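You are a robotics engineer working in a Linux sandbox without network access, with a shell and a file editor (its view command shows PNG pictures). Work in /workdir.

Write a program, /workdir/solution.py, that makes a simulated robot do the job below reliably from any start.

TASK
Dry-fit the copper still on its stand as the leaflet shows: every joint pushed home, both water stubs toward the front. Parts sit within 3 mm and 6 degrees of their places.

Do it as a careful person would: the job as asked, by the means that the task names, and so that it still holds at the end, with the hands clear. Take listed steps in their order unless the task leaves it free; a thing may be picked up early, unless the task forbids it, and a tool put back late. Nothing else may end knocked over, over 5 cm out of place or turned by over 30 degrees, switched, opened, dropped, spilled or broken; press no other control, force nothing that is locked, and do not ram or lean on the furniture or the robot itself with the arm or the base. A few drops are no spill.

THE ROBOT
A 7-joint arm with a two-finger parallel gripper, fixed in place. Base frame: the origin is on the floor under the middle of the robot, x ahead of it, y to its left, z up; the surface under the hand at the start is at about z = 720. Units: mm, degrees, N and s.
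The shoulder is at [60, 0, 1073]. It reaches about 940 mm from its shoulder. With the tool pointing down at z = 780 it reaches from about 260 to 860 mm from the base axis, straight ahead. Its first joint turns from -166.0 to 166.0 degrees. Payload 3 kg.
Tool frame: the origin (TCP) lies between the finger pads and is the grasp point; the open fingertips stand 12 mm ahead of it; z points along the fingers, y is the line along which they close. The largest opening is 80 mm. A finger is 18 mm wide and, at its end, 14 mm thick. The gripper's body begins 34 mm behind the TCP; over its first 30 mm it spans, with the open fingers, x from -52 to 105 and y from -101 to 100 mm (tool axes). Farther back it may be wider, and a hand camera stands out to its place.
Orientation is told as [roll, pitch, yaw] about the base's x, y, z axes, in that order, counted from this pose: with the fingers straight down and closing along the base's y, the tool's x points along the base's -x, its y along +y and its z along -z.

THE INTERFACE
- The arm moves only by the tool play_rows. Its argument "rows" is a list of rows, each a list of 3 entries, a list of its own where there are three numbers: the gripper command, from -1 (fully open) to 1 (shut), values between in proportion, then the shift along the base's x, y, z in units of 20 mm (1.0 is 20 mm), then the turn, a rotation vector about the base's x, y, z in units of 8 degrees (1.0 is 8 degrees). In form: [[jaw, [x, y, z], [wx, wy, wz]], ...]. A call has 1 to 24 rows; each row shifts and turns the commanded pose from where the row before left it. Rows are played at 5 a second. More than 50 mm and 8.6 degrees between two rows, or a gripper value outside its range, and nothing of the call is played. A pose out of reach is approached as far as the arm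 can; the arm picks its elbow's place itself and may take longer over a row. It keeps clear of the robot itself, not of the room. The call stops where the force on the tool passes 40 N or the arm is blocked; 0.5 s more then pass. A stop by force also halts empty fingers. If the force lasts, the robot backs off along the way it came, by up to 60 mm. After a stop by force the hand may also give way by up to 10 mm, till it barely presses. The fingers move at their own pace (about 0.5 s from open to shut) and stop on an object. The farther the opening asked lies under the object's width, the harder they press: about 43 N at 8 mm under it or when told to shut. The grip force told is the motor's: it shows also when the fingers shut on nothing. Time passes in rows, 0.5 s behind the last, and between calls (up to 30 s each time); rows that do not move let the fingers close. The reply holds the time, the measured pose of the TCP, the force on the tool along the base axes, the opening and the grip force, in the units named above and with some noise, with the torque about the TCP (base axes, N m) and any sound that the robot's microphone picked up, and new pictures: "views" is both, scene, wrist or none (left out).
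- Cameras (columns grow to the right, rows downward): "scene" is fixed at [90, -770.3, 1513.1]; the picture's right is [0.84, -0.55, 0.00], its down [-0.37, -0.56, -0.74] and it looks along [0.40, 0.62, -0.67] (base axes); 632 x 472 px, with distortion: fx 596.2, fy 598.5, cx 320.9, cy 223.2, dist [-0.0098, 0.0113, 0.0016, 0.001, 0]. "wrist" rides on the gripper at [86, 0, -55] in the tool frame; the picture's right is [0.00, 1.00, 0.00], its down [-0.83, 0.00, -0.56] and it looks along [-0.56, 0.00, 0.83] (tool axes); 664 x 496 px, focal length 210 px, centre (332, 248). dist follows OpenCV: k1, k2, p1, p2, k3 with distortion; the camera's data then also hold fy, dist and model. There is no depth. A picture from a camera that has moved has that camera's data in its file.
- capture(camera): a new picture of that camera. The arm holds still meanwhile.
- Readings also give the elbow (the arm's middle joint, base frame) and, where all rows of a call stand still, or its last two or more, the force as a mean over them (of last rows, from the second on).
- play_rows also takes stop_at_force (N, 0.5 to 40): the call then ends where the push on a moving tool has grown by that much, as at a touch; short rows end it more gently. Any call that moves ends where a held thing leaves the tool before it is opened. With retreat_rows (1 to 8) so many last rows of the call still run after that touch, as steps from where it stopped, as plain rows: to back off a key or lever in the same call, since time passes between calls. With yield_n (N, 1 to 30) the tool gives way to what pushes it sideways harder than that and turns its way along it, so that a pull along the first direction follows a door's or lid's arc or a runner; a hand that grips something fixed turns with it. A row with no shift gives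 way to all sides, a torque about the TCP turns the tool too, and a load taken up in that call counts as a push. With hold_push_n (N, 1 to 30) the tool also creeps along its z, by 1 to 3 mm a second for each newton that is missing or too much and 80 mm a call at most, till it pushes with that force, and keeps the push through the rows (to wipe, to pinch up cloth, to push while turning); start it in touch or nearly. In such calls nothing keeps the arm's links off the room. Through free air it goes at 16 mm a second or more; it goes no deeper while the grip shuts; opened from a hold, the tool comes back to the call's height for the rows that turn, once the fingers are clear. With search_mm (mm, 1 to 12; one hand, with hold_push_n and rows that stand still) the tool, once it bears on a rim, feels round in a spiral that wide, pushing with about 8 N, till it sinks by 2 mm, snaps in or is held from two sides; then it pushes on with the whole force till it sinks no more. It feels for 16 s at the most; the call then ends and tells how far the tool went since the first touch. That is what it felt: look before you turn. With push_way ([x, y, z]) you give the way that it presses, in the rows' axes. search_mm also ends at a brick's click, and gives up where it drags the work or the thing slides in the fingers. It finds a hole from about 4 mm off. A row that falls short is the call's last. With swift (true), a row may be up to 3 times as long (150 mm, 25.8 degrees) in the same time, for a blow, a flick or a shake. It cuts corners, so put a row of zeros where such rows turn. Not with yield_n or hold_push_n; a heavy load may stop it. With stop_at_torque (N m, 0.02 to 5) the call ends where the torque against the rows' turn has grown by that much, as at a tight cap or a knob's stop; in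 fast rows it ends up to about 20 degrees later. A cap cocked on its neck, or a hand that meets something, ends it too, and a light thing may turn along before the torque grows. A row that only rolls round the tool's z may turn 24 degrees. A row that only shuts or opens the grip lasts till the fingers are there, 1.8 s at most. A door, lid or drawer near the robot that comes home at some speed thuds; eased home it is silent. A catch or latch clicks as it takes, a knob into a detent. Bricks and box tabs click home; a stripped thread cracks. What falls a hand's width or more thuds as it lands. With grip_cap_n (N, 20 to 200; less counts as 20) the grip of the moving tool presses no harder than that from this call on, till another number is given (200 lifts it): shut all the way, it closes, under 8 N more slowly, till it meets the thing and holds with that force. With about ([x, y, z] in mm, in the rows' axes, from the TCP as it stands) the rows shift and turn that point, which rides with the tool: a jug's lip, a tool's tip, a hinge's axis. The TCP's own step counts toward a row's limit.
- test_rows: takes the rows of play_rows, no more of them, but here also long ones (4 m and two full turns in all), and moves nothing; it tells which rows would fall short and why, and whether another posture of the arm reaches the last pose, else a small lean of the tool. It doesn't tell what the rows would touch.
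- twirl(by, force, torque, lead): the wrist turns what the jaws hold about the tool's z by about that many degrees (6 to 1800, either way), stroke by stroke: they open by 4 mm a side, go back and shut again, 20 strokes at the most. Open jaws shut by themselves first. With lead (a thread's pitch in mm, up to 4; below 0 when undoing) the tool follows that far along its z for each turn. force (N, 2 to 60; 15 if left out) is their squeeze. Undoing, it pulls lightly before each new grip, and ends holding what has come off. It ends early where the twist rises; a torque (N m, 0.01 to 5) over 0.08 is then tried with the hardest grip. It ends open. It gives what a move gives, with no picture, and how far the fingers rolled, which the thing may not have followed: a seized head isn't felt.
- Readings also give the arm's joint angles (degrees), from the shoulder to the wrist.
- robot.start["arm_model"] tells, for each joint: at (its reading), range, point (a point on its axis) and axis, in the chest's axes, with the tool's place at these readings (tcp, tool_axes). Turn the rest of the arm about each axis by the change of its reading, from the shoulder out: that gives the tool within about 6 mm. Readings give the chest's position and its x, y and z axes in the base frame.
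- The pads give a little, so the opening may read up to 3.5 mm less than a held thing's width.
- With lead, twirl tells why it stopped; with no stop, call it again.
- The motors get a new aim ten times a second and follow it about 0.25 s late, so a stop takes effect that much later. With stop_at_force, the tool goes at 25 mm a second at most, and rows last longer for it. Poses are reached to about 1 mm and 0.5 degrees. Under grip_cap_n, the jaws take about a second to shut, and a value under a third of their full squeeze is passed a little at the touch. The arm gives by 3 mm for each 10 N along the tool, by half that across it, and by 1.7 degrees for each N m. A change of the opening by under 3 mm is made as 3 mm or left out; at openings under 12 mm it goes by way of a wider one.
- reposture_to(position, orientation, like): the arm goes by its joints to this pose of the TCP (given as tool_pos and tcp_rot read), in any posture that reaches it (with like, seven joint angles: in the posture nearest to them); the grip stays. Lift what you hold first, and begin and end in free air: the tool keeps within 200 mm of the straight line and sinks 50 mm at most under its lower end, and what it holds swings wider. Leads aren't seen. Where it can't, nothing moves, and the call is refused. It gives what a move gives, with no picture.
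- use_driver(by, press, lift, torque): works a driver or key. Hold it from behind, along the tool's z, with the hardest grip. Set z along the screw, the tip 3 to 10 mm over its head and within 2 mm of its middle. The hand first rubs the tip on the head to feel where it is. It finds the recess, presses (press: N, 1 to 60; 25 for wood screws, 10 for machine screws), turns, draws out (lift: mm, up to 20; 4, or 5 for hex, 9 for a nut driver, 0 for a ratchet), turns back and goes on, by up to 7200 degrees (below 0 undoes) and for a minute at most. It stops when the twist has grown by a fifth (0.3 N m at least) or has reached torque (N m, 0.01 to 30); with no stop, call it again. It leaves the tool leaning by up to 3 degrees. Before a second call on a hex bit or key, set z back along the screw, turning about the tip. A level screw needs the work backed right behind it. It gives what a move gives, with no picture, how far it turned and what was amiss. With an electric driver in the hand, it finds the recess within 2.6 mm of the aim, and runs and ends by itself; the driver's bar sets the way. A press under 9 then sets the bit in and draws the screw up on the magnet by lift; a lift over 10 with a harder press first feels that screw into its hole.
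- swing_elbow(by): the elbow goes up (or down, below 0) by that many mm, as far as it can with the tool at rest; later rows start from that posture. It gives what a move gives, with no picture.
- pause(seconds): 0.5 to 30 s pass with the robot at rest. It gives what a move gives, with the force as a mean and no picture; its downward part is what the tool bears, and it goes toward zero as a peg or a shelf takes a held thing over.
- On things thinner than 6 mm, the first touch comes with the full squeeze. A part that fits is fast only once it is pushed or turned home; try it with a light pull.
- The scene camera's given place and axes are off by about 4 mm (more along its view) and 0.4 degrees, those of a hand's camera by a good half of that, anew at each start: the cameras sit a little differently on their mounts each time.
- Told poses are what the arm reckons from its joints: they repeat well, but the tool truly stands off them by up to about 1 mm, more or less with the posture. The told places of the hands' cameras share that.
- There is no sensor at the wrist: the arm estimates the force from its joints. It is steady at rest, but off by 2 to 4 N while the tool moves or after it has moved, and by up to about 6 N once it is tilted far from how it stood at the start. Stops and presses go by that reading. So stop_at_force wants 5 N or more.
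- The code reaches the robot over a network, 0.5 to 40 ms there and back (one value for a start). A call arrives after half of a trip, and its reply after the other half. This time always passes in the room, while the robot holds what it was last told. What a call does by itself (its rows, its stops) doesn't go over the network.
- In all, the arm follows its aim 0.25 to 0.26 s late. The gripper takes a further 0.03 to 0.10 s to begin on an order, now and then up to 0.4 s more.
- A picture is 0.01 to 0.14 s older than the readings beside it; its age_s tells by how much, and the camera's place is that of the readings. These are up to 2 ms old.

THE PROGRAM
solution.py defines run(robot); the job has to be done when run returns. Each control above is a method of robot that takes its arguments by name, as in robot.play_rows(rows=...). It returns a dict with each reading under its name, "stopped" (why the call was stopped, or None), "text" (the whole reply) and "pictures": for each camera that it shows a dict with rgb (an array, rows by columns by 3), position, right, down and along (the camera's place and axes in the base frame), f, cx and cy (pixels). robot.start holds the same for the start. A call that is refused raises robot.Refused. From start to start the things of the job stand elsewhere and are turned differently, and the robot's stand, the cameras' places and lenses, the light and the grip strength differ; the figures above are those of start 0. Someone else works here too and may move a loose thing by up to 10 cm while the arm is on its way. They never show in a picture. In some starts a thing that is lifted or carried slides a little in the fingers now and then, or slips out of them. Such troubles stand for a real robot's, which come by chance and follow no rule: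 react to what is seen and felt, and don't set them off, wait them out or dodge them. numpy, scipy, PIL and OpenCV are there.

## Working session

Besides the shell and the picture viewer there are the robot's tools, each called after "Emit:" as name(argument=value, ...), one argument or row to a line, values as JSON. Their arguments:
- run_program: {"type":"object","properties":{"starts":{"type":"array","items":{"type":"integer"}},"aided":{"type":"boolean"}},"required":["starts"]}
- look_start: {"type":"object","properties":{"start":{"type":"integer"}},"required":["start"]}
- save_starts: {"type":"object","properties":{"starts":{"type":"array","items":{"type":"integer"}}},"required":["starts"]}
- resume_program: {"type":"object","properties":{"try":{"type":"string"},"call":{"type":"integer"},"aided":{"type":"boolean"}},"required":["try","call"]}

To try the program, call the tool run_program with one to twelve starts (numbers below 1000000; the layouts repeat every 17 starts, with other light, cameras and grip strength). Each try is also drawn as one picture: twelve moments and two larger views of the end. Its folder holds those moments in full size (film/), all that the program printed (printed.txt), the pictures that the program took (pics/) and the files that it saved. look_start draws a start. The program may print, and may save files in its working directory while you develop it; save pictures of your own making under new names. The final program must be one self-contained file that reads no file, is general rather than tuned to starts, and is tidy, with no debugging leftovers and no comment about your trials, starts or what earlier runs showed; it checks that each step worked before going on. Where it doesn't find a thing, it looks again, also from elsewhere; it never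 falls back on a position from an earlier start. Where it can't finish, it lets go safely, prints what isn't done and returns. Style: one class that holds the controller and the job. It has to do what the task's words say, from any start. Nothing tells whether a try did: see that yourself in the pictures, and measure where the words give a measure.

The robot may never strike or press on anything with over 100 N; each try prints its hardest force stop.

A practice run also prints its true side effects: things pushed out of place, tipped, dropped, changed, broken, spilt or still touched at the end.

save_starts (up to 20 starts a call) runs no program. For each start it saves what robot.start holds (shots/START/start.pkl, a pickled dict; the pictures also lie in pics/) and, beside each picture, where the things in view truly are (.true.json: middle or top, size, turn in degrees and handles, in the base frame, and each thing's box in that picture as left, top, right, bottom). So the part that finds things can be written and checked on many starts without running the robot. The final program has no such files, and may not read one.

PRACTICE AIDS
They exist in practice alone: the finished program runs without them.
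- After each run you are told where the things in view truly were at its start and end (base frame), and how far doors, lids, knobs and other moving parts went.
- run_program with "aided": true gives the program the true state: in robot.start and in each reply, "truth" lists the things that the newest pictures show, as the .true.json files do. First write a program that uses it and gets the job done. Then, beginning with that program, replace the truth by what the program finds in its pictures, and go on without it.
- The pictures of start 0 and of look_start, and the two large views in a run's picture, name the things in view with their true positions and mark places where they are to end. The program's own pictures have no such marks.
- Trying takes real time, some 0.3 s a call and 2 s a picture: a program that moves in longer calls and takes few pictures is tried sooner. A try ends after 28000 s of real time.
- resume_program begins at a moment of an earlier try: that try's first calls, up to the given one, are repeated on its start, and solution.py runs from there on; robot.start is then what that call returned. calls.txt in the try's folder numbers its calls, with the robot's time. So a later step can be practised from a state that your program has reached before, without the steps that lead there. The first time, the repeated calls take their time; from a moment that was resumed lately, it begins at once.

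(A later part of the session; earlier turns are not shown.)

```bash
cd /workdir && cat dev/src/50_handle.py
```

```text
    # ---------------------------------------------------------------- measuring closely

    @staticmethod
    def surface(part):
        return apply(part.pose, SHAPES[part.kind].points[::7])

    @staticmethod
    def top(part):
        """The upper end of a standing part's axis."""
        return apply(part.pose, (part.pose[2, 2] > 0) * SHAPES[part.kind].points[:, 2].max() * Z)

    def fit_placed(self, part, pose, views, askew=False):
        """Fits a part of the still, which stands straight or, if `askew`, may be caught on a rim."""
        body, others = SHAPES[part.kind], self.scenery(part)
        if part.kind == "pipe":
            frame = shift(apply(self.kit, SOCKET_AT + 40.3 * Z))
            standing = frame @ turn(Z, bearing(self.kit[:3, 0]))
            fits = [self.fit(PIPE_TOP, start, views, (0.001, 0.001, 1, 2, 2, 0.001), frame, (9, *CLOSE_BLURS), others)
                    for start in (standing, shift(standing[:3, 3] - pose[:3, 3]) @ pose)]
            return max(fits, key=lambda fit: fit[1])
        lean = 6 if askew else {"tee": 1.5, "jacket": 1, "swan neck": 1.5}.get(part.kind, 0.1)
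        frame = shift(apply(pose, body.points.mean(0))) @ turn(Z, bearing(pose[:3, 0 if part.kind in KEYED else 2]))
        if abs(pose[2, 2]) < 0.5:
            spread = (2, 2, 2, 0.001, 3, 8)
        else:
            spread = (2, 2, 2, 0.2 if part.kind == "swan neck" else lean, lean, 8 if part.kind in KEYED else 0.001)
        return self.fit(body, pose, views, spread, frame, CLOSE_BLURS, others)

    def measure(self, part, views):
        """Fits a known part to close pictures; tells how much of its outline is where it should be."""
        kind, others = part.kind, self.scenery(part)
        pose, quality = self.best_turned(kind, part.pose, views, others, lambda start: (
            self.fit_placed(part, start, views) if part.placed else self.fit_resting(kind, start, views, others, CLOSE_BLURS)))
        if self.upset and not part.placed and quality < CLEAR:
            pose, quality = self.fit_leaning(kind, part.pose, views, others, (pose, quality))
        self.say("measure", part.kind, quality, *difference(part.pose, pose), part=(part.kind, pose))  #D
        if quality > SEEN:
            part.pose = pose
        return quality

    def is_gone(self, part, views, within=380):
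        """Whether the pictures show a part's place well, and the part is not there."""
        body, others, telling = SHAPES[part.kind], self.scenery(part), []
        middle = self.surface(part).mean(0)
        for view in views:
            eye = (view.tool @ self.mount)[:3, 3]
            found = norm(eye - middle) < within and self.edges(body, part.pose, view, 3, others)
            if found and found.share > 0.6:
                telling.append(view)
        if not telling:
            return False
        quality = self.fit(body, part.pose, telling, (1, 1, 0.5, 0.1, 0.1, 0.1), None, (1.6, 0.9, 0.6), others)[1]
        if quality < 0.36: self.say("is_gone?", part.kind, quality, len(telling))  #D
        return quality < GONE

    def fit_in_hand(self, pose, views, spread, blurs=(2, 1.2, 0.8, 0.6), frame=np.eye(4)):
        """Fits the held part in the tool's frame; tells the share and the number of outline points that are seen."""
        body = SHAPES[self.held.kind]
        riding = [Record(**vars(view) | dict(tool=np.eye(4), held=[])) for view in views]
        pose, quality = self.fit(body, pose, riding, spread, frame, blurs)
        found = self.edges(body, pose, riding[0], 2, ())
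        return Record(pose=pose, quality=quality, count=quality * len(found.points) if found else 0)

    def follow_slide(self, views, least=1.0):
        """Takes over the held part's new place in the hand, if it has clearly slid by more than `least` mm."""
        part, look, down = self.held, self.held.look, -self.tool[2, :3] * (1, 0, 1)
        kept = self.fit_in_hand(look.pose, views, (0.1,) * 6)
        self.say("held", part.kind, look.quality, kept.quality)  #D
        if kept.quality > 0.8 * look.quality:
            return
        fits = []
        for spread, slides in ((SLIDING, [shift(far * down) for far in (0, 5, 11, -5)]),
                               (SWINGING, [turn(Y, degrees) for degrees in (0, -9, 9)])):
            fits += [self.fit_in_hand(slide @ look.pose, views, spread, blurs)
                     for slide, blurs in product(slides, (CLOSE_BLURS[2:], (8, *CLOSE_BLURS)))]
            best = max(fits, key=lambda fit: fit.count * (1 - norm(difference(look.pose, fit.pose)) / 100))
            if best.quality > 0.88 * look.quality:
                break
        slide, points = best.pose @ inv(look.pose), apply(look.pose, SHAPES[part.kind].points)
        visible = (apply(slide, points) - points) @ SIGHT_LINE[:3, :3] * (1, 1, 0.25)
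        if best.count > 1.2 * kept.count and best.quality > SEEN and norm(visible, axis=1).max() > least:
            part.in_hand, part.look = slide @ part.in_hand, best
            self.say("SLID", best.quality, *difference(np.eye(4), slide))  #D

    # ---------------------------------------------------------------- picking up and setting down

    def probe(self, *poses, force, pace=0.8):
        """Feels its way along poses; tells whether it got there without meeting that much force."""
        return self.play(self.paced(poses, pace), rest=1, stop_at_force=force)

    def has_room(self, poses, opening, cloud):
        """Whether the hand can go through these poses without touching anything."""
        hand = np.concatenate([HAND_BOXES, self.finger_boxes(opening)])
        passed = self.follow(self.joints, self.line(self.tool, *poses))
        return (all(self.gap(pose, hand, cloud) > 0 for pose in poses)
                and passed is not None and self.arm_gap(passed, cloud).min() > 0)

    def grip(self, part, plan):
        """Measures a part from close by and shuts the fingers on it."""
        part.pose, hold = plan.pose, plan.hold
        self.opening = hold.opening
        self.tried.append(plan.pick.corners[1])
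        self.travel(plan.pick.joints)
        grip = inv(part.pose) @ plan.pick.corners[1]
        views = self.look_across(self.surface(part))
        part.doubted = self.measure(part, views) < SEEN
        for other in self.parts:
            if other is not part and not other.placed and not other.renewed and self.is_gone(other, views):
                other.doubted = True
        if any(other.doubted for other in self.parts):
            raise Setback("a part is no longer where it was")
        cloud, sweep = self.obstacles(without=[part]), self.finger_boxes(hold.opening, hold.width)
        grip = max((shift(along * Z) @ grip for along in (0, -1, 1, -2, 2)),
                   key=lambda grip: min(1.2, self.gap(part.pose @ grip, sweep, cloud)))
        tool = part.pose @ grip
        if not self.has_room([tool @ shift(-30 * Z), tool], hold.opening, cloud):
            raise Setback(f"no room for the hand at the {part.kind}")
        self.settle(tool @ shift(-30 * Z))
        part.doubted = True
        if not self.probe(tool, force=8, pace=5):
            raise Setback(f"the fingers met something on the way to the {part.kind}")
        self.settle(tool)
        self.set_fingers(0)
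        self.say("gripped", self.reading["width"], hold.width, *difference(tool, self.tool))  #D
        if abs(self.reading["width"] - hold.width) > 3.5 or self.reading["width"] < 1:
            raise Setback(f"the fingers did not shut well on the {part.kind}")
        step, spin = difference(np.eye(4), inv(self.tool) @ tool)
        part.in_hand = moved(np.eye(4), step * (1, 0, 1), spin * Y) @ inv(grip)
        part.look = Record(pose=part.in_hand, quality=0.55)
        self.held, part.width, part.doubted = part, self.reading["width"], False
        part.opening, self.tried = hold.opening, self.tried[:-1]

    def pick(self, part, plan):
        """Grips a part, notes how it looks in the hand and lifts it."""
        self.grip(part, plan)
        views = [self.snap()]
        self.follow_slide(views, least=2)
        part.look = self.fit_in_hand(part.in_hand, views, (0.5, 0.3, 0.5, 0.5, 0.5, 0.5))
        self.glide(shift(LIFTS.get(part.kind, 35) * Z) @ self.aim, pace=8)

    def let_go(self):
        """Opens the fingers and draws the hand back."""
        part, self.held = self.held, None
        part.pose = self.tool @ part.in_hand
        self.set_fingers(part.opening)
        self.glide(self.aim @ shift(-HOVER * Z), pace=12)

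    def swing(self, goal, lift=1.5):
        """Lifts the held part a little and turns it about its own origin to the goal's bearing."""
        part = self.held
        start = self.aim @ part.in_hand
        goal = shift((start[2, 3] - goal[2, 3]) * Z) @ goal
        self.glide(*[shift(lift * Z) @ between(start, goal, share) @ inv(part.in_hand) for share in np.linspace(0, 1, 12)],
                   pace=8)

    def twist(self, part, degrees):
        """Turns a loose standing part about its own axis, if the hand can."""
        goal = part.pose @ turn(Z, degrees)
        plan = self.plan_nudge(part, goal)
        if plan:
            self.grip(part, plan)
            self.swing(shift(part.pose[:3, 3] - goal[:3, 3]) @ goal)
            self.probe(shift(-2 * Z) @ self.aim, force=6)
            self.let_go()

    def shove(self, part):
        """Pushes a part that the hand cannot grip to where there is more room."""
        way, part.doubted, self.upset = self.plan_shove(part), True, True
        if not way:
            raise Setback(f"no way to get at the {part.kind}")
        _, start, end = way.corners
        self.opening = 0
        self.tried.append(start)
        self.travel(way.joints)
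        self.say("shove", *difference(start, end))  #D
        if self.probe(start, force=8, pace=5):
            self.probe(end, force=8, pace=4)
        self.glide(self.aim @ shift(-HOVER * Z), pace=12)
        part.pose = shift(end[:3, 3] - start[:3, 3]) @ part.pose

    def set_down(self, rests):
        """Puts the held part on a free place of the board, resting in one of these ways or else as it hangs."""
        part, cloud = self.held, self.obstacles()
        hold = Record(pose=inv(part.in_hand), width=part.width, opening=part.opening)
        hanging = inv(self.kit) @ self.tool @ part.in_hand
        for rest, above in [*product(rests, (0, 6)), *product([hanging], (6, 20, 45))]:
            for seat in self.free_seats(part, rest, above)[:25]:
                ways = self.ways_to_place(seat, hold, self.spins(part.kind, seat.pose), cloud)
                for way in sorted(ways.values(), key=lambda way: way.cost)[:3]:
                    self.work_out(way, cloud)
                    if np.isfinite(way.cost):
                        self.travel(way.joints)
                        self.follow_slide([self.snap()])
                        tool = way.corners[1] @ inv(hold.pose) @ inv(part.in_hand)
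                        self.settle(shift(25 * Z) @ tool)
                        self.probe(shift(-(6 + above) * Z) @ tool, force=6, pace=2)
                        self.let_go()
                        part.doubted = rest is hanging
                        return
        raise Setback(f"no place to put the {part.kind} down")

    # ---------------------------------------------------------------- making the joints

    def height(self, tool, out):
        """How far the tool is from a pose, against the way in."""
        return np.dot(self.tool[:3, 3] - tool[:3, 3], out)

    def line_up(self, index, spin):
        """Measures a step's seat and the held part; returns the seat and the tool's pose there."""
        seat, part = self.seat(index), self.held
        views = self.look_across(self.mouth(seat))
        for base in seat.bases:
            self.measure(base, views)
        self.follow_slide(views)
        part.in_hand = self.fit_in_hand(part.in_hand, views, (0.2, 0.2, 0.01, 0.02, 0.02, 0.02), frame=SIGHT_LINE).pose
        seat = self.seat(index)
        tool = seat.pose @ turn(Z, spin) @ inv(part.in_hand)
        if not self.has_room([shift(far * seat.out) @ tool for far in (seat.gates[0], 2)], part.width, self.obstacles()):
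            raise Setback(f"the {part.kind} has to be gripped anew")
        return seat, tool

    def enter(self, tool, out, gate, hops, guess=np.zeros(3), pivot=None):
        """Feels for the way past a rim `gate` mm before the seat; returns the tool's seat in line with it.

        The part's foot is tried at places round the guess: shifted there, or swung there about a pivot.
        """
        across = np.linalg.svd([out])[2][1:]
        for hop in hops:
            aside = guess + 0.7 * (hop @ across)
            if pivot is None:
                trial = shift(aside) @ tool
            else:
                trial = turn(np.degrees(np.cross(aside, out)) / pivot, about=apply(tool @ self.held.in_hand, pivot * Z)) @ tool
            self.settle(shift(out * (gate + 2.5)) @ trial, within=0.5)
            self.probe(shift(out * (gate - 5)) @ trial, force=8, pace=1)
            self.say("enter", gate, aside, self.height(trial, out), (self.tool[:3, 3] - trial[:3, 3]) @ across.T)  #D
            if self.height(trial, out) < gate - 2.7:
                return trial
            self.play([shift(2.5 * out) @ self.aim])
        return None

    def push_home(self, tool, out):
        """Slides the held part to its seat and presses it on."""
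        if self.height(tool, out) > 4:
            self.probe(shift(2 * out) @ tool, force=10, pace=5)
        for force in (12, 22):
            self.probe(shift(-12 * out) @ tool, force=force, pace=1 if self.height(tool, out) < 20 else 3)
            self.say("push", force, self.height(tool, out), bool(self.reading["stopped"]))  #D
            if self.height(tool, out) < 1.5:
                return

    def start_lowering(self, seat, tool, attempt):
        """Gets a part that goes on from above past its first rim."""
        entered = self.enter(tool, seat.out, seat.gates[0], HOPS[:(7, 19, 37)[attempt]])
        if entered is None or seat.index > RISER:
            return None if entered is None else tool
        drift = (apply(self.kit, BOILER_AT) - seat.pose[:3, 3]) * (1, 1, 0)
        return shift(drift * min(1, 0.8 / (norm(drift) + 1e-9))) @ entered

    def finish_lowering(self, seat, tool):
        """Takes a part down its guide, past the rim of a loose part on the pipe if there is one, and home."""
        if len(seat.gates) > 1 and self.height(tool, seat.out) > 6:
            gate = seat.gates[1]
            guess = self.top(seat.bases[1]) - seat.pose[:3, 3] - gate * seat.out
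            if not self.probe(shift((gate + 3) * seat.out) @ tool, force=10, pace=5):
                self.probe(shift((gate + 3) * seat.out) @ tool, force=20, pace=3)
            if self.height(tool, seat.out) > gate + 10 or self.enter(
                    tool, seat.out, gate, HOPS[:19], guess * min(1, 2.2 / norm(guess)), 51 if seat.keyed else None) is None:
                self.probe(shift(gate * seat.out) @ tool, force=8)
                return
        self.push_home(tool, seat.out)

    def give(self, seat):
        """How far a tee yields to a push on its branch, as the pipe rocks in its socket."""
        return 0.042 * (seat.pose[2, 3] - self.fitted[PIPE].pose[2, 3])

    def start_plugging(self, seat, tool, attempt):
        """Gets a water stub into its tee, which gives way and can turn."""
        trial = shift(0.5 * (HOPS[attempt] @ seat.pose[:3, :2].T)) @ tool
        self.settle(shift(seat.out * (seat.gates[0] + 2.5)) @ trial, within=0.5)
        self.probe(shift((1.5 - self.give(seat)) * seat.out) @ trial, force=7, pace=1)
        self.say("plug", attempt, self.height(tool, seat.out), self.give(seat), bool(self.reading["stopped"]))  #D
        return tool if self.height(tool, seat.out) < (seat.gates[0] - self.give(seat)) / 2 else None

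    def finish_plugging(self, seat, tool):
        """Turns the tee to the front by its stub, pushes the stub home and levers the upper tee upright."""
        front = -self.kit[:3, 1]
        axis = apply(seat.bases[0].pose, BRANCH[:3, 3])
        middle = np.r_[apply(self.kit, SOCKET_AT)[:2], axis[2]]
        square = shift(middle - axis) @ aligning(seat.out, front, axis) @ tool
        self.glide(tool, square, pace=1.5)
        self.probe(shift(-(self.give(seat) + 1) * front) @ square, force=9, pace=1)
        self.say("pushed", self.height(square, front), bool(self.reading["stopped"]))  #D
        if seat.index == UPPER_STUB:
            lifted, eased = (turn(np.cross(front, Z), up, about=middle + 21 * front) @ square for up in (10, -3))
            self.glide(shift(self.height(square, front) * front) @ lifted, pace=3)
            self.glide(shift(0.5 * front + 0.7 * Z) @ lifted, pace=1, rest=2)
            self.glide(shift(0.3 * front) @ eased, pace=1, rest=1)

    def dipped(self, seat, tool):
        """The tool's pose with the swan neck's pipe end lower than its riser end."""
        return turn(seat.pose[:3, 1], 3, about=apply(seat.pose, SWAN_ENDS[1])) @ tool

    def start_bridging(self, seat, tool, attempt):
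        """Sets one end of the swan neck on the pipe, which can rock."""
        lean = (self.top(seat.bases[1]) - apply(seat.pose, SWAN_ENDS[1])) * (1, 1, 0)
        caught = self.enter(self.dipped(seat, tool), Z, seat.gates[0], HOPS[:(7, 19, 37)[attempt]], lean)
        return None if caught is None else tool

    def finish_bridging(self, seat, tool):
        """Draws the pipe upright, lowers the other end over the riser and presses both on."""
        level = shift((seat.gates[0] - 5) * Z)
        for hop in HOPS[:7]:
            trial = shift(0.7 * np.r_[hop, 0]) @ tool
            self.settle(level @ self.dipped(seat, trial), within=0.5)
            self.probe(level @ trial, force=6, pace=0.5)
            off = difference(level @ trial, self.tool)
            self.say("levelled", hop, *off, bool(self.reading["stopped"]))  #D
            if off[0][2] < 1 and abs(off[1] @ seat.pose[:3, 1]) < 0.7:
                break
        self.push_home(trial, Z)

    def method(self, index):
        """How a step's joint is begun and finished, and how often it is tried."""
        if index in WATER_STUBS:
            return self.start_plugging, self.finish_plugging, 7
        if index == SWAN_NECK:
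            return self.start_bridging, self.finish_bridging, 3
        return self.start_lowering, self.finish_lowering, 3

    def place(self, index, plan):
        """Carries the held part to its seat and makes the joint; looks anew after each miss."""
        start, finish, attempts = self.method(index)
        self.tried.append(plan.place.corners[1])
        self.travel(plan.place.joints)
        stand_off = self.aim
        for attempt in range(attempts):
            seat, tool = self.line_up(index, plan.spin)
            entered = start(seat, tool, attempt)
            if entered is not None:
                self.fitted[index], self.held.placed = self.held, True
                finish(seat, entered)
                self.let_go()
                return
            self.glide(shift(10 * seat.out) @ self.aim, stand_off, pace=5)
        raise Setback(f"the {self.held.kind} did not find its joint")

    def reseat(self, index):
        """Grips a part on the pipe or in a tee again, turns it to the front and pushes it home."""
        part, seat = self.fitted[index], self.seat(index)
        goal = seat.pose if seat.keyed else seat.pose @ turn(Z, bearing((inv(seat.pose) @ part.pose)[:3, 0]))
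        plan = self.plan_nudge(part, goal) or self.plan_nudge(part, goal := between(part.pose, goal, 0.5))
        if not plan:
            raise Setback(f"no way to grip the {part.kind} again")
        self.grip(part, plan)
        if index in THREADED:
            self.swing(goal)
        self.method(index)[1](seat, goal @ inv(part.in_hand))
        self.let_go()
```

```bash
cd /workdir && cat dev/src/60_job.py dev/tail.py dev/mk.py; sed -n 1,55p dev/src/10_arm.py
```

```text
    # ---------------------------------------------------------------- keeping track of the parts

    def survey(self):
        """Finds the kit and all its parts, and the camera's true place on the hand."""
        self.parts, self.opening = [], 80.0
        self.glide(shift(max(1, 1090 - self.tool[2, 3]) * Z) @ self.tool, pace=40)
        self.find_kit(look_round=self.tries[SURVEY] > 1)
        views = self.overview()
        quality = self.calibrate(views)
        self.say("kit", quality)  #D
        if quality < SEEN:
            raise Setback("the stand was not found")
        self.find_parts(views, KIT)
        self.calibrate_closely(views)
        for part in self.parts:  #D
            self.say("found", part.kind, part.score, part=(part.kind, part.pose))  #D
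        self.done.add(SURVEY)
        for part in self.parts:
            part.doubted = part.score < SURE
        if self.missing() or any(part.doubted for part in self.parts):
            self.take_stock(views)

    def calibrate_closely(self, views):
        """Fits the camera's place on the hand and the socket's place from four sides."""
        top, back = apply(self.kit, SOCKET_AT + 75 * Z), bearing(self.kit[:3, 1])
        close = [self.look_from(self.viewpoints(top, 130, back + way, slant, (off, 30)))
                 for way, slant, off in ((80, 35, 35), (0, 60, 25), (0, 10, 45), (-80, 35, 35))]
        kit, quality = self.fit(SOCKET, self.kit, views + close, (5, 5, 5, 0.02, 0.02, 0.02), self.kit @ shift(SOCKET_AT),
                                (8, *CLOSE_BLURS), self.scenery()[1:], calibrate=True)
        self.say("calibrated", quality, *difference(self.kit, kit), *difference(CAMERA_MOUNT, self.mount), apply(kit, SOCKET_AT))  #D
        if quality < SEEN:
            raise Setback("the stand's socket was not found")
        self.clutter = apply(kit @ inv(self.kit), self.clutter)
        self.move_kit(kit)

    def move_kit(self, kit):
        """Takes over a new pose of the kit, and of the parts with it."""
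        for part in self.parts:
            part.pose = kit @ inv(self.kit) @ part.pose
        self.kit = kit

    def missing(self):
        return list((Counter(KIT) - Counter(part.kind for part in self.parts)).elements())

    def look_round(self, point, distance, slant):
        """Pictures of a place from three sides."""
        back = bearing(self.kit[:3, 1]) + 15 * (sum(self.tries.values()) % 3 - 1)
        return [self.look_from(self.viewpoints(point, distance, back + way, slant)) for way in (-60, 0, 60)]

    def take_stock(self, views=None):
        """Looks over the table, forgets what is no longer in its place and searches for it."""
        views = views or self.overview(swing=20 * (sum(self.tries.values()) % 3 - 1))
        kit, quality = self.fit(STAND, self.kit, views, (10, 10, 0.1, 0.02, 0.02, 2), None, CLOSE_BLURS, self.scenery()[1:])
        self.say("kit again", quality, *difference(self.kit, kit))  #D
        if quality > SEEN and norm(kit[:2, 3] - self.kit[:2, 3]) > 3:
            self.move_kit(kit)
        gone = [part for part in self.parts if not part.placed and (part.doubted or self.is_gone(part, views, 520))]
        for index, part in sorted(self.fitted.items(), reverse=True):
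            if any(index in STEPS[other].bases for other in self.fitted):
                continue
            if part.doubted or self.is_gone(part, views, 520):
                gone.append(self.fitted.pop(index))
                self.done -= {index, CHECK}
        self.parts = [part for part in self.parts if not any(part is other for other in gone)]
        known, wanted = len(self.parts), self.missing()
        guesses = self.find_parts(views, wanted)
        self.say("stock: gone", [part.kind for part in gone], "found", [(part.kind, round(float(part.score), 2)) for part in guesses])  #D
        unsure = [part for part in guesses if part.score < SURE]
        if unsure or self.missing():
            for part in (unsure + [part for part in gone if part.kind in self.missing()])[:3]:
                views = views + self.look_round(np.r_[self.surface(part).mean(0)[:2], self.kit[2, 3]], 250, 25)
            self.parts = self.parts[:known]
            self.find_parts(views, wanted, self.upset)
        for part in self.parts[known:]:
            part.renewed = any(norm(part.pose[:3, 3] - other.pose[:3, 3]) < 10 for other in gone)
            self.say("found", part.kind, part.score, part.pose[:3, 3], part.pose[:3, 2], part=(part.kind, part.pose))  #D
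        self.say("missing", self.missing())  #D

    # ---------------------------------------------------------------- the job

    def seat(self, index):
        """Where a step's part belongs, by the parts that carry it as they really stand."""
        step = STEPS[index]
        bases = [self.fitted[base] for base in step.bases]
        base = bases[0].pose if bases else self.kit
        if index in THREADED:
            base = aligning(Z, base[:3, 2], base[:3, 3]) @ shift(base[:3, 3] - self.kit[:3, 3]) @ self.kit
        pose = base @ step.place
        if index == SWAN_NECK:
            riser = self.top(bases[0])
            pose = shift(riser - step.gates[0] * Z) @ turn(Z, bearing(apply(self.kit, SOCKET_AT) - riser)) @ shift(SWAN_ENDS[1])
        elif len(bases) > 1:
            pose = shift(pose[:3, 2] * (self.top(bases[1])[2] - step.gates[1] - pose[2, 3])) @ pose
        out = pose[:3, 2] * (1 if pose[2, 2] > -0.5 else -1)
        return Record(index=index, kind=step.kind, bases=bases, pose=pose, out=out, gates=step.gates, keyed=step.kind == "tee")

    @staticmethod
    def mouth(seat):
        """Points round the rims that a part meets first on the way to its seat."""
        points = apply(seat.pose, SHAPES[seat.kind].points)
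        along = points @ seat.out
        return points[along < along.min() + 0.5] + seat.gates[0] * seat.out

    def choose(self, seat):
        """The loose part that rests most nearly as it has to sit."""
        def misfit(part):
            rise = abs(part.pose[2, 2]) if part.kind in REVERSIBLE else part.pose[2, 2]
            return abs(rise - seat.pose[2, 2]) + norm(part.pose[:3, 3] - seat.pose[:3, 3]) / 5000

        loose = [part for part in self.parts if part.kind == seat.kind and not part.placed]
        if not loose:
            raise Setback(f"no {seat.kind} was found")
        return min(loose, key=misfit)

    @staticmethod
    def rests(seat):
        """The ways to set a seat's part down from which it can be brought to the seat, the best first."""
        standing = [] if seat.kind == "pipe" or abs(seat.pose[2, 2]) < 0.5 else [UPRIGHT if seat.pose[2, 2] > 0 else UPSIDE_DOWN]
        return standing + ON_ITS_SIDE.get(seat.kind, [LYING])

    def bring(self, index):
        """Picks a step's part up and fits it; where no one grip does both, it is put down on the way."""
        seat = self.seat(index)
        part = self.choose(seat)
        plan = self.plan(part, [seat])
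        if plan and seat.keyed and plan.spin and abs(part.pose[2, 2]) > 0.9:
            self.twist(part, -wrap(plan.spin))
            plan = self.plan(part, [seat])
        if plan:
            self.say("plan", STEPS[index].name, plan.cost, plan.hold.pose[:3, 3], plan.hold.pose[:3, 2], plan.spin)  #D
            self.pick(part, plan)
            self.place(index, plan)
            return
        for rest in [*self.rests(seat), (inv(self.kit) @ part.pose)]:
            if plan := self.plan(part, self.free_seats(part, rest)[:12:5], makeshift=True):
                self.say("staging", STEPS[index].name, plan.cost, plan.hold.pose[:3, 3], plan.hold.pose[:3, 2], angle(rest[:3, 2], Z))  #D
                self.pick(part, plan)
                self.set_down([rest])
                return
        self.shove(part)
        self.take_stock()

    def inspect(self, index, part, views):
        """Fits a part at its seat, or caught on the rim before it; tells how well it is seen there."""
        seat = self.seat(index)
        home = seat.pose @ turn(Z, bearing((inv(seat.pose) @ part.pose)[:3, 0]))
        rim = 0 if index == LOWER_TEE else seat.gates[-1]
        pose, quality = self.best_turned(part.kind, part.pose, views, self.scenery(part),
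                                         lambda start: self.fit_placed(part, start, views))
        starts = [(home, False, 0.02), (shift(rim * seat.out) @ home, False, 0.05), (shift(rim / 2 * seat.out) @ home, True, 0.07)]
        if quality < SEEN and seat.keyed:
            starts += [(start @ turn(Z, spin), False, 0.05) for start, *_ in starts[:2] for spin in range(30, 360, 30)]
        fits = [(pose, quality)]
        for start, askew, handicap in starts:
            pose, quality = self.fit_placed(part, start, views, askew)
            fits.append((pose, quality - handicap))
        pose, quality = max(fits, key=lambda fit: fit[1])
        self.say("inspect", STEPS[index].name, tuple(fit[1] for fit in fits[:4]), *difference(seat.pose, pose), part=(part.kind, pose))  #D
        if quality > SEEN:
            part.pose = pose
        return quality

    def is_home(self, index):
        """Whether a part, as last measured, is on its seat and points the right way."""
        part, seat = self.fitted[index], self.seat(index)
        ends = SWAN_ENDS if index == SWAN_NECK else np.zeros((1, 3))
        along = (apply(part.pose, ends) - seat.pose[:3, 3]) @ seat.out
        askew = abs(wrap(bearing(part.pose[:3, 0 if seat.keyed else 2]) - bearing(-self.kit[:3, 1])))
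        limit = 12 if seat.keyed else 3.5 if index in WATER_STUBS else 180
        return along.max() < 2.4 and norm(part.pose[:3, 3] - seat.pose[:3, 3]) < 5 and askew <= limit

    def verify(self, index, views):
        """Measures a part that has been fitted; the step is done if it is home or will not get any nearer."""
        part = self.fitted[index]
        for base in self.seat(index).bases if index in THREADED + WATER_STUBS else ():
            self.measure(base, views)
        if self.inspect(index, part, views) < SEEN:
            views = self.look_round(self.surface(part).mean(0), 170, 55)
            part.doubted = self.inspect(index, part, views) < SEEN
        if part.doubted:
            raise Setback(f"the {part.kind} is not on its seat")
        part.misses += not self.is_home(index)
        if self.is_home(index) or part.misses > 3:
            self.done.add(index)
            self.tried = []
        if not self.is_home(index): self.say("NOT HOME", STEPS[index].name)  #D

    def do_step(self, index):
        if index in self.fitted and index not in THREADED + WATER_STUBS:
            self.fitted.pop(index).placed = False
        if index in self.fitted:
            self.reseat(index)
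        else:
            self.bring(index)
        if index in self.fitted:
            self.verify(index, self.look_across(self.surface(self.fitted[index])))

    def check_still(self):
        """Looks the whole still over, and reopens the steps of water stubs that have shifted."""
        back = bearing(self.kit[:3, 1])
        views = [self.look_from(self.viewpoints(apply(self.kit, (95, -25, height)), 160, back + way, 55))
                 for way, height in ((60, 120), (60, 250), (-10, 250), (-10, 120))]
        if any(self.is_gone(part, views) for part in self.parts):
            raise Setback("a part has left its seat")
        self.done.add(CHECK)
        for index in WATER_STUBS:
            self.done.remove(index)
            self.verify(index, views)
            if index not in self.done:
                self.done.discard(CHECK)

    def recover(self, index):
        """Frees the hand after a setback and finds out how things stand."""
        part, bumped = self.held, self.reading["stopped"]
        self.upset |= bool(part or bumped)
        if part and self.is_holding() and not part.placed:
            self.set_down(self.rests(self.seat(index)))
        else:
            if part:
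                self.held, part.pose, part.doubted = None, self.tool @ part.in_hand, True
                if not part.placed:
                    part.pose = shift((self.kit[2, 3] - self.surface(part)[:, 2].min()) * Z) @ part.pose
            self.set_fingers(self.reading["width"] + 20)
            cloud = self.obstacles(without=[other for other in self.parts if other is part])
            for retreat in (shift(-HOVER * self.aim[:3, 2]), shift(HOVER * Z)):
                if self.is_free([retreat @ self.aim], 10, cloud):
                    self.glide(retreat @ self.aim, pace=12)
        for part in self.parts:
            if part.doubted and 0 <= index < CHECK and part.kind == STEPS[index].kind:
                self.look_on_seat(index, part)
        if index == CHECK or bumped or self.missing() or any(part.doubted for part in self.parts):
            self.take_stock()

    def look_on_seat(self, index, part):
        """Finds out whether a part that was lost over its seat has come to rest there."""
        seat = self.seat(index)
        if part is self.fitted.get(index) or (not part.placed and index not in self.fitted and norm(
                np.cross(part.pose[:3, 3] - seat.pose[:3, 3], seat.out)) < 15):
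            part.pose = seat.pose @ turn(Z, bearing((inv(seat.pose) @ part.pose)[:3, 0]))
            views = self.look_round(self.surface(part).mean(0), 170, 55)
            if self.inspect(index, part, views) > SEEN + 0.1:
                self.fitted[index], part.placed, part.doubted = part, True, False
                self.verify(index, views)

    def next_step(self):
        return min(set(range(SURVEY, CHECK + 1)) - self.done, default=None)

    def build(self):
        """Does the steps in their order, each until it is seen to be done."""
        trouble = None
        while (index := self.next_step()) is not None and self.tries[index] < ATTEMPTS:
            self.tries[index] += 1
            try:
                if trouble and index != SURVEY:
                    self.recover(index)
                elif index == SURVEY:
                    self.survey()
                elif index == CHECK:
                    self.check_still()
                else:
                    self.do_step(index)
                trouble = None
                self.checkpoint()  #D
            except (Setback, self.robot.Refused) as error:
                self.say("SETBACK", error)  #D
                trouble = error
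        self.leave(index)
        undone = [step.name for i, step in enumerate(STEPS) if i not in self.fitted or not self.is_home(i)]
        if undone:
            print("Not done:", ", ".join(undone), f"({trouble})" if trouble else "")
        else:
            print("The still is dry-fitted.")

    def leave(self, index):
        """Puts down what the hand may still hold, and takes the hand away from the still."""
        try:
            if self.held and self.is_holding() and not self.held.placed:
                self.set_down(self.rests(self.seat(index)))
            elif self.held:
                self.let_go()
            if self.parts:
                self.look_from(self.viewpoints(apply(self.kit, (300, -90, 0)), 450, bearing(self.kit[:3, 1]), 12))
        except (Setback, self.robot.Refused) as error:
            print("The hand could not be cleared:", error)

    def say(self, *words, **more):  #D
        pass  #D

    def checkpoint(self):  #D
        pass  #D


def run(robot):
    StillBuilder(robot).build()


RESUME = None
UPTO = None
INJECT = None
#STATE


def run(robot):
    import pickle, time, base64, traceback
    np.set_printoptions(precision=2, suppress=True, linewidth=220)
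    names = {'riveted copper boiler':'boiler','vapour cone':'cone','still collar':'collar','still cap':'cap','column tube':'column','column reducer':'reducer','copper stub':'stub','long condenser pipe':'pipe','water jacket':'jacket','jacket tee':'tee','swan neck':'swan neck'}
    logf = open("log.txt", "w")
    t0 = time.time()
    rng = np.random.default_rng(int(robot.start['pictures']['wrist']['rgb'].sum()) if robot.start.get('pictures') and 'wrist' in robot.start['pictures'] else 0)

    class Spy:
        calls, trace, countdown, dropped = 0, [], None, set()
        truth = robot.start.get("truth") or []
        start, Refused = robot.start, robot.Refused
        def __getattr__(self, name):
            def call(**kw):
                drop = False
                if Spy.countdown is not None and (name == "reposture_to" or name == "play_rows" and "stop_at_force" not in kw and sum(norm(row[1]) for row in kw["rows"]) > 0.8):
                    drop, Spy.countdown = Spy.countdown == 0, (Spy.countdown - 1 if Spy.countdown else None)
                if drop:
                    rows = kw.get("rows") or [[1, [0, 0, 0], [0, 0, 0]]] * 3
                    k = int(rng.integers(min(2, len(rows) - 1), min(len(rows), 15)))
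                    jaw = max(-1, 1 - (b.reading["width"] + 24) / 40)
                    rows = rows[:k] + [[jaw, row[1], row[2]] for row in rows[k:k + 2]] + [[jaw, [0, 0, 0], [0, 0, 0]]] * 2 + [[1, [0, 0, 0], [0, 0, 0]]] * 4
                    r = dict(robot.play_rows(rows=rows)); r["stopped"] = "injected drop at %s" % np.round(apply(inv(b.kit), r["tool_pos"]))
                else:
                    r = getattr(robot, name)(**kw)
                Spy.calls += 1
                Spy.trace.append((Spy.calls, name, {k: v for k, v in kw.items() if k != "rows"}, {k: r.get(k) for k in ("t", "joint angles", "tool_pos", "tcp_rot", "contact_force", "width", "stopped")}))
                if r.get("truth") and r.get("pictures"): Spy.truth = r["truth"]
                if r.get("stopped") and "as much as was asked" not in r["stopped"]: print("   STOP", Spy.calls, r["stopped"], file=logf)
                extra = [l for l in r["text"].split("\n") if "sound" in l or "heard" in l or "click" in l or "thud" in l]
                if extra: print("   SOUND", Spy.calls, extra, file=logf)
                return r
            return call

    class Dev(StillBuilder):
        shots = []
        def say(self, *words, part=None):
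            text = " ".join(f"{w:.2f}" if isinstance(w, float) else str(np.round(w, 2)) if isinstance(w, (np.ndarray, tuple)) else str(w) for w in words)
            if part and Spy.truth:
                pts = apply(part[1], SHAPES[part[0]].points); local = SHAPES[part[0]].points
                c = apply(part[1], (local.min(0) + local.max(0)) / 2)
                same = [t for t in Spy.truth if names.get(t["name"]) == part[0]]
                if same:
                    t = min(same, key=lambda t: norm(c - t["centre"]))
                    text += f" | est-true {c - t['centre']} yaw {t['yaw']}/{bearing(part[1][:3,0]):.0f} tilt {t.get('tilt')}/{angle(part[1][:3,2], Z):.1f}"
            print(f"[{Spy.calls} {self.reading['t']:.0f}s {time.time()-t0:.0f}r v{len(self.shots)}]", text, "F", np.round(self.reading["contact_force"], 0), file=logf, flush=True)
        def pick(self, part, plan):
            self.picking = True
            try: super().pick(part, plan)
            finally: self.picking = False
        def grip(self, part, plan):
            Spy.countdown = None
            super().grip(part, plan)
            index = self.next_step()
            if INJECT and getattr(self, "picking", False) and index not in Spy.dropped and rng.random() < INJECT.get(index, INJECT.get("all", 0)):
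                Spy.dropped.add(index)
                Spy.countdown = 0 if rng.random() < INJECT.get("first", 0.45) else int(rng.integers(1, 5))
        def let_go(self):
            Spy.countdown = None
            super().let_go()
        def snap(self):
            r = self.robot.capture(camera="wrist")
            view = self.view(r["pictures"]["wrist"], self.reading)
            pic = dict(r["pictures"]["wrist"]); pic["rgb"] = cv2.imencode(".png", pic["rgb"])[1]
            self.shots.append(dict(pic=pic, reading={k: v for k, v in self.reading.items() if k != "pictures"}, truth=r.get("truth"), state=self.state(), call=Spy.calls))
            return view
        def state(self):
            return pickle.dumps({k: getattr(self, k) for k in ("kit", "mount", "parts", "fitted", "done", "tries", "held", "tones", "aim", "opening", "upset")} | {"clutter": np.float16(self.clutter)})
        def checkpoint(self):
            n = len(self.done) - 1
            pickle.dump((Spy.calls, self.state()), open(f"state{n}.pkl", "wb"))
            self.say("=== checkpoint", n)
            if UPTO is not None and n >= UPTO: raise KeyboardInterrupt

    if RESUME and "wrist" not in (robot.start.get("pictures") or {}):
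        Spy.start = dict(robot.start, pictures=robot.capture(camera="wrist")["pictures"]); Spy.calls += 1
    if RESUME:
        Spy.start = dict(RESUME["start"], **{k: v for k, v in Spy.start.items()})
    b = Dev(Spy())
    if RESUME:
        Spy.calls += RESUME["calls"]
        vars(b).update(pickle.loads(base64.b64decode(RESUME["state"]))); b.clutter = np.float64(b.clutter)
    try:
        if "experiment" in globals(): experiment(b)
        else: b.build()
    except KeyboardInterrupt:
        pass
    except Exception:
        traceback.print_exc(file=logf); print(traceback.format_exc()[-300:])
    finally:
        pickle.dump(dict(shots=Dev.shots, trace=Spy.trace, start={k: Spy.start[k] for k in ("arm_model", "chest position")}), open("shots.pkl", "wb"))
        for t in (Spy.truth or []): print("TRUTH", t["name"], t["centre"], t["yaw"], t["tilt"], t["foot_top_z"], file=logf)
        print("fitted", len(b.fitted), "t", b.reading["t"], "real", round(time.time() - t0), "pics", len(Dev.shots))
        logf.close()
# mk.py [upto=N] [from=RUNDIR:STEP] [exp=file] : builds solution.py with the dev tail
import sys,pickle,base64,subprocess,glob
a=dict(x.split('=') for x in sys.argv[1:])
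subprocess.run('cd /workdir; cat dev/src/*.py > dev/still.py',shell=True)
t=open('/workdir/dev/tail.py').read()
if 'upto' in a: t=t.replace('UPTO = None','UPTO = '+a['upto'])
if 'inject' in a: t=t.replace('INJECT = None','INJECT = '+a['inject'])
if 'from' in a:
    d,k=a['from'].split(':'); d=glob.glob(f'/workdir/runs/{d}*')[0]
    calls,state=pickle.load(open(f'{d}/state{k}.pkl','rb'))
    st=pickle.load(open(f'{d}/shots.pkl','rb'))['start']
    t=t.replace('#STATE','RESUME = '+repr(dict(calls=calls,state=base64.b64encode(state),start=st)))
    print('resume',d.split('/')[-1],'call',calls)
open('/workdir/solution.py','w').write(open('/workdir/dev/still.py').read()+t+(open(a['exp']).read() if 'exp' in a else ''))
subprocess.run('python3 -m py_compile /workdir/solution.py',shell=True)

    # ---------------------------------------------------------------- the arm's model

    def link_frames(self, joints):
        """The frames of the seven links and of the tool, for an array of postures."""
        joints = np.atleast_2d(joints)
        frame, frames = shift(self.shoulder), []
        for reading, (a, d, alpha, sign, offset) in zip(joints.T, LINKS):
            theta, alpha = np.radians(sign * reading + offset), np.radians(alpha)
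            c, s, ca, sa = np.cos(theta), np.sin(theta), np.cos(alpha), np.sin(alpha)
            step = np.zeros((len(joints), 4, 4))
            step[:, :3, 0] = np.stack([c, s * ca, s * sa], 1)
            step[:, :3, 1] = np.stack([-s, c * ca, c * sa], 1)
            step[:, :, 2:] = ((0, a), (-sa, -sa * d), (ca, ca * d), (0, 1))
            frame = frame @ step
            frames.append(frame)
        return np.stack(frames + [frame @ FLANGE], 1)

    def tool_at(self, joints):
        return self.link_frames(joints)[0, 7]

    def in_reach(self, pose):
        return norm(apply(pose, -FLANGE[:3, 3]) - self.shoulder) < 800

    def solve(self, joints, pose, rounds=6, relax=0.0):
        """Leads postures to a tool pose by least joint motion; tells which of them arrive."""
        joints = np.array(joints, float, ndmin=2)
        signs = np.array([link[3] for link in LINKS])[:, None]
        half_range = np.ptp(JOINT_RANGE, axis=1) / 2
        for left in range(rounds, -1, -1):
            frames = self.link_frames(joints)
            tool, axes = frames[:, 7], frames[:, :7, :3, 2] * signs
            spin = Rotation.from_matrix(pose[:3, :3] @ tool[:, :3, :3].transpose(0, 2, 1)).as_rotvec()
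            error = np.c_[(pose[:3, 3] - tool[:, :3, 3]) / 300, spin]
            if not left or (not relax and abs(error).max() < 3e-4):
                break
            levers = (tool[:, None, :3, 3] - frames[:, :7, :3, 3]) / 300
            jacobian = np.concatenate([np.cross(axes, levers), axes], 2)
            inverse = jacobian @ inv(jacobian.transpose(0, 2, 1) @ jacobian + 1e-3 * np.eye(6))
            step = np.degrees(inverse @ error[..., None])
            if relax and left > 3:
                off = (joints - JOINT_RANGE.mean(1)) / half_range
                wish = (relax * ((EASY_POSTURE - joints) * (0.3, 1, 1, 0, 0.3, 0.3, 0) - 150 * off ** 7))[..., None]
                step += wish - inverse @ (jacobian.transpose(0, 2, 1) @ wish)
            joints += step[..., 0] / np.maximum(1, abs(step).max(1) / 25)
            if relax:
                joints = np.clip(joints, *JOINT_RANGE.T)
        inside = ((joints >= JOINT_RANGE[:, 0] - 3) & (joints <= JOINT_RANGE[:, 1] + 3)).all(1)
        return joints, inside & (norm(error, axis=1) < 4e-3)

    def postures(self, pose):
        """Different postures that reach a pose, the handiest first."""
        way = bearing(pose[:3, 3] - 200 * pose[:3, 2] - self.shoulder)
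        seeds = [(way + swing, 10, -swing, 115, roll, 65, wrist)
                 for swing, roll, wrist in product((-45, 45), (-70, 0, 70), (-140, -45, 50))]
```

```bash
cd /workdir && cat dev/ev_slide.py dev/util.py dev/tr.py; ls runs | tail -30; grep -h -B1 -A1 STRAYED runs/020*/log.txt | cut -c1-200 | grep STRAYED
```

```text
import sys; sys.path.insert(0,'/workdir/dev')
from util import *
import collections
res=collections.defaultdict(list); rng=np.random.default_rng(0)
for run in sys.argv[1:]:
    b,at,S=shots(run); log=[]
    b.say=lambda *w,**k: log.append(w)
    held=[pickle.loads(s['state'])['held'] for s in S]
    for i in range(1,len(S)-2):
        if not(held[i] and not held[i-1] and held[i+1] and held[i+2]): continue
        v0=at(i); P0=b.held.in_hand.copy(); k=b.held.kind
        b.held.look=Record(pose=P0,quality=.55); log.clear(); b.follow_slide([v0],2)
        if len(log)>1: print(run,i,k,'at grip',log)
        P0=b.held.in_hand.copy(); look=b.fit_in_hand(P0,[v0],(0.5,0.3,0.5,0.5,0.5,0.5))
        V=[at(i+1),at(i+2)]; down=-b.tool[2,:3]*(1,0,1); down/=norm(down)+1e-9
        pts=SHAPES[k].points; foot=np.array([(0,0,pts[:,2].max() if (b.tool@P0)[2,2]<-.5 else 0)]) if k!='swan neck' else SWAN_ENDS
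        a=rng.uniform(0,6.3); r=np.array([np.cos(a),0,np.sin(a)])
        for name,sl in (('0',np.eye(4)),('g2',shift(2*down)),('g4',shift(4*down)),('g8',shift(8*down)),('r3',shift(3*r)),('t5',turn(Y,5*np.sign(r[0])))):
            b.held.in_hand=inv(sl)@P0; b.held.look=Record(pose=inv(sl)@look.pose,quality=look.quality); log.clear()
            b.follow_slide(V)
            if name=='0' and len(log)>1: print(run,i,k,'FALSE',log)
            b.held.in_hand=b.fit_in_hand(b.held.in_hand,V,(0.2,0.2,0.01,0.02,0.02,0.02),frame=SIGHT_LINE).pose
            e=apply(inv(P0)@b.held.in_hand,foot)-foot
            res[k,name].append((norm(e[:,:2],axis=1).max(),abs(e[:,2]).max(),log[0][3]/log[0][2]))
for k in SHAPES:
    print(k,*[f"{n}: {np.median(x[:,0]):.1f}/{x[:,0].max():.1f} z{x[:,1].max():.1f} q{x[:,2].min() if n=='0' else x[:,2].max():.2f}|" for n in ('0','g2','g4','g8','r3','t5') for x in [np.array(res[k,n])] if len(x)])
import sys,json,pickle,time,glob; sys.path.insert(0,'/workdir/dev')
from still import *
np.set_printoptions(precision=2,suppress=True,linewidth=200)
def start(s): return pickle.load(open(f'/workdir/shots/{s}/start.pkl','rb'))
def builder(s,cls=None): return (cls or StillBuilder)(Record(start=start(s),Refused=RuntimeError))
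def things(s):
    out=[]
    for c in ('scene','wrist'):
        for t in json.load(open(f'/workdir/shots/{s%17}/pics/000_{c}.true.json'))['things']:
            if not any(o['name']==t['name'] and o['centre']==t['centre'] for o in out): out.append(t)
    return out
def true_kit(s):
    T=things(s);p=[t for t in T if t['name']=='long condenser pipe'][0]
    K=turn(Z,p['yaw']);o=np.array([*p['centre'][:2],732])-apply(K,(295,75,0))
    k=inv(K)@shift(o);l=k[:3,3];l[:2]=np.round(l[:2]/5)*5 if p['yaw']==-90 else l[:2]
    return shift(apply(K,l))@K
def sheet(ims,n,path='/tmp/a.png'):
    ims=list(ims)
    while len(ims)%n: ims.append(ims[0]*0)
    cv2.imwrite(path,np.vstack([np.hstack(ims[i:i+n]) for i in range(0,len(ims),n)])[...,::-1])
def draw(b,v,items,N=400,pad=12,label='',others=()):
    ms=[m for m in (b.edges(body,T,v,3,others) for body,T in items) if m]
    o=np.zeros((N,N,3),np.uint8)
    if not ms: return o
    uv=np.concatenate([m.pixels for m in ms]);lo=np.maximum(uv.min(0)-pad,0).astype(int);hi=(uv.max(0)+pad).astype(int)
    im=np.clip(v.rgb[lo[1]:hi[1],lo[0]:hi[0]],0,255).astype(np.uint8);K=N/max(im.shape[:2])
    im=cv2.resize(im,None,fx=K,fy=K,interpolation=cv2.INTER_CUBIC)
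    for m in ms:
        r,w=b.match(m,np.zeros(len(m.points)),.7)
        for p,ww in zip((m.pixels-lo+.5)*K-.5,w): cv2.circle(im,(int(p[0]*16),int(p[1]*16)),13,(0,255,0) if ww>.4 else (0,120,255),-1,cv2.LINE_AA,4)
    o[:im.shape[0],:im.shape[1]]=im[:N,:N];cv2.putText(o,label,(4,14),0,.5,(255,255,0),1);return o
def survey(s):
    d=pickle.load(open(glob.glob(f'/workdir/runs/0[01][890]_start{s}/survey.pkl')[0],'rb'))
    b=StillBuilder(Record(start=d['start'],Refused=RuntimeError)); b.kit=d['kit']
    return b,[b.view(p,r) for p,r,t in d['views']],d
KIND={'riveted copper boiler':'boiler','vapour cone':'cone','still collar':'collar','still cap':'cap','column tube':'column','column reducer':'reducer','copper stub':'stub','long condenser pipe':'pipe','water jacket':'jacket','jacket tee':'tee','swan neck':'swan neck'}
def all_things(s,d=None):
    d=d or survey(s)[2];out=[]
    for t in things(s)+[t for p,r,T in d['views'] for t in T]:
        if not any(o['name']==t['name'] and norm(np.subtract(o['centre'],t['centre']))<8 for o in out): out.append(t)
    return out
def shots(run):
    d=pickle.load(open(glob.glob(f'/workdir/runs/{run}*')[0]+'/shots.pkl','rb'))
    for s in d['shots']: s['pic']['rgb']=cv2.imdecode(s['pic']['rgb'],1)
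    s=d['shots'][0]; st=dict(s['reading'],pictures=dict(wrist=s['pic']),**d['start'])
    b=StillBuilder(Record(start=st,Refused=RuntimeError))
    def at(i,state=None):
        s=d['shots'][i]; vars(b).update(pickle.loads(s['state'])); b.clutter=np.float64(b.clutter); b.reading=s['reading']
        return b.view(s['pic'],s['reading'])
    return b,at,d['shots']
def err(kind,pose,truth):
    local=SHAPES[kind].points;c=apply(pose,(local.min(0)+local.max(0))/2)
    same=[t for t in truth if KIND.get(t['name'])==kind]
    return c-min(same,key=lambda t:norm(c-t['centre']))['centre'] if same else np.full(3,np.nan)
import sys,pickle,glob,numpy as np
np.set_printoptions(precision=1,suppress=True,linewidth=220)
d=pickle.load(open(glob.glob(f'/workdir/runs/{sys.argv[1]}*')[0]+'/shots.pkl','rb'))
a,b=int(sys.argv[2]),int(sys.argv[3])
for c,name,kw,r in d['trace']:
    if a<=c<=b: print(c,name[:9],{k:(np.round(v,0).tolist() if isinstance(v,list) else v) for k,v in kw.items()},r['t'],np.array(r['joint angles']) if r['joint angles'] else None,r['tool_pos'],r['tcp_rot'],r['contact_force'],r['width'],(r['stopped'] or '')[:30])
018_start104
018_start105
018_start108
018_start109
018_start114
018_start117
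019_start103
019_start106
019_start107
019_start110
019_start111
019_start112
019_start113
019_start115
019_start116
019_start118
019_start119
019_start120
020_start121
020_start122
020_start123
020_start124
020_start125
020_start126
020_start127
020_start128
020_start129
020_start130
020_start131
020_start132
[843 1208s 2082r v182] STRAYED glide [-27. -46.  14. 167.  34.  33. -39.] [-41. -49.  28. 165.  49.  40. -50.] F [ 0.  3. -1.]
[1001 1458s 2604r v214] STRAYED glide [ -45.  -64.   -3.  166.   63.   67. -103.] [ -68.  -65.   11.  165.   73.   85. -109.] F [2. 2. 1.]
[743 1078s 1681r v172] STRAYED reposture [ -34.  -53.   19.  129. -142.  -18.  -56.] [  15.  -57.   -9.  148.  -87.   23. -133.] F [ 1.  1. -6.]
[408 577s 866r v84] STRAYED reposture [-32. -56.   2. 156.  46.  69.  -9.] [-22. -56.  -4. 157.  40.  63.  -4.] F [-1. -1. -2.]
[410 581s 870r v84] STRAYED reposture [-34. -75.  10. 167.  42.  55. -36.] [-20. -74.   1. 169.  27.  48. -24.] F [-0.  0. -2.]
[730 1178s 2084r v157] STRAYED reposture [ -19.   18.  106.  152.  -28.   61. -167.] [  26.  -12.   65.  154.    4.   56. -192.] F [-0.  1. -1.]
[858 1376s 2560r v173] STRAYED reposture [  72.  -83.    2.  166. -102.   39. -164.] [ 45. -68.  42. 163.  83. -33.  54.] F [-3.  3.  1.]
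[859 1377s 2562r v173] STRAYED reposture [ 50. -57.  35. 130. 100. -28.  18.] [ 45. -67.  42. 162.  84. -33.  53.] F [-2.  2.  1.]
[860 1379s 2564r v173] STRAYED reposture [ 50. -57.  35. 129. 100. -28.  18.] [ 38. -69.  51. 174.  79. -33.  71.] F [-2.  4.  1.]
[861 1380s 2566r v173] STRAYED reposture [ 33. -80.  55. 166.  83. -20.  72.] [ 38. -69.  52. 174.  81. -33.  70.] F [-2.  3.  1.]
[862 1382s 2568r v173] STRAYED reposture [ 32. -80.  57. 166.  86. -20.  70.] [ 37. -69.  52. 174.  83. -33.  69.] F [-2.  4.  1.]
[1701 2265s 3918r v215] STRAYED reposture [-46. -56.  23. 165.  53.  67. -92.] [-32. -52.  12. 167.  43.  58. -85.] F [-1. -0.  0.]
[1710 2275s 3929r v217] STRAYED reposture [-21. -71.  24. 166.  32.  44. -14.] [-52. -90.  40. 162.  64.  69. -37.] F [-2. -1. -0.]
[1711 2277s 3932r v217] STRAYED reposture [-19. -70.  23. 166.  28.  42. -11.] [-52. -89.  39. 162.  63.  69. -36.] F [-2. -2.  0.]
[1712 2279s 3935r v217] STRAYED reposture [-19. -70.  23. 166.  28.  42. -11.] [-53. -89.  39. 162.  64.  69. -37.] F [-2. -1. -0.]
[1713 2282s 3938r v217] STRAYED reposture [-19. -70.  23. 166.  28.  42. -11.] [-52. -89.  39. 162.  64.  69. -36.] F [-1. -1.  1.]
[1714 2284s 3941r v217] STRAYED reposture [-19. -70.  23. 166.  28.  42. -11.] [-53. -89.  39. 162.  64.  69. -37.] F [-2. -1.  1.]
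[1716 2287s 3943r v217] STRAYED reposture [-49. -54.  21. 145.  36.  66. -49.] [-65. -60.  30. 144.  48.  76. -58.] F [-2.  0.  1.]
[1750 2327s 3995r v227] STRAYED reposture [-46. -56.  23. 165.  53.  67. -92.] [-54. -59.  30. 164.  58.  73. -96.] F [-2.  0.  1.]
```

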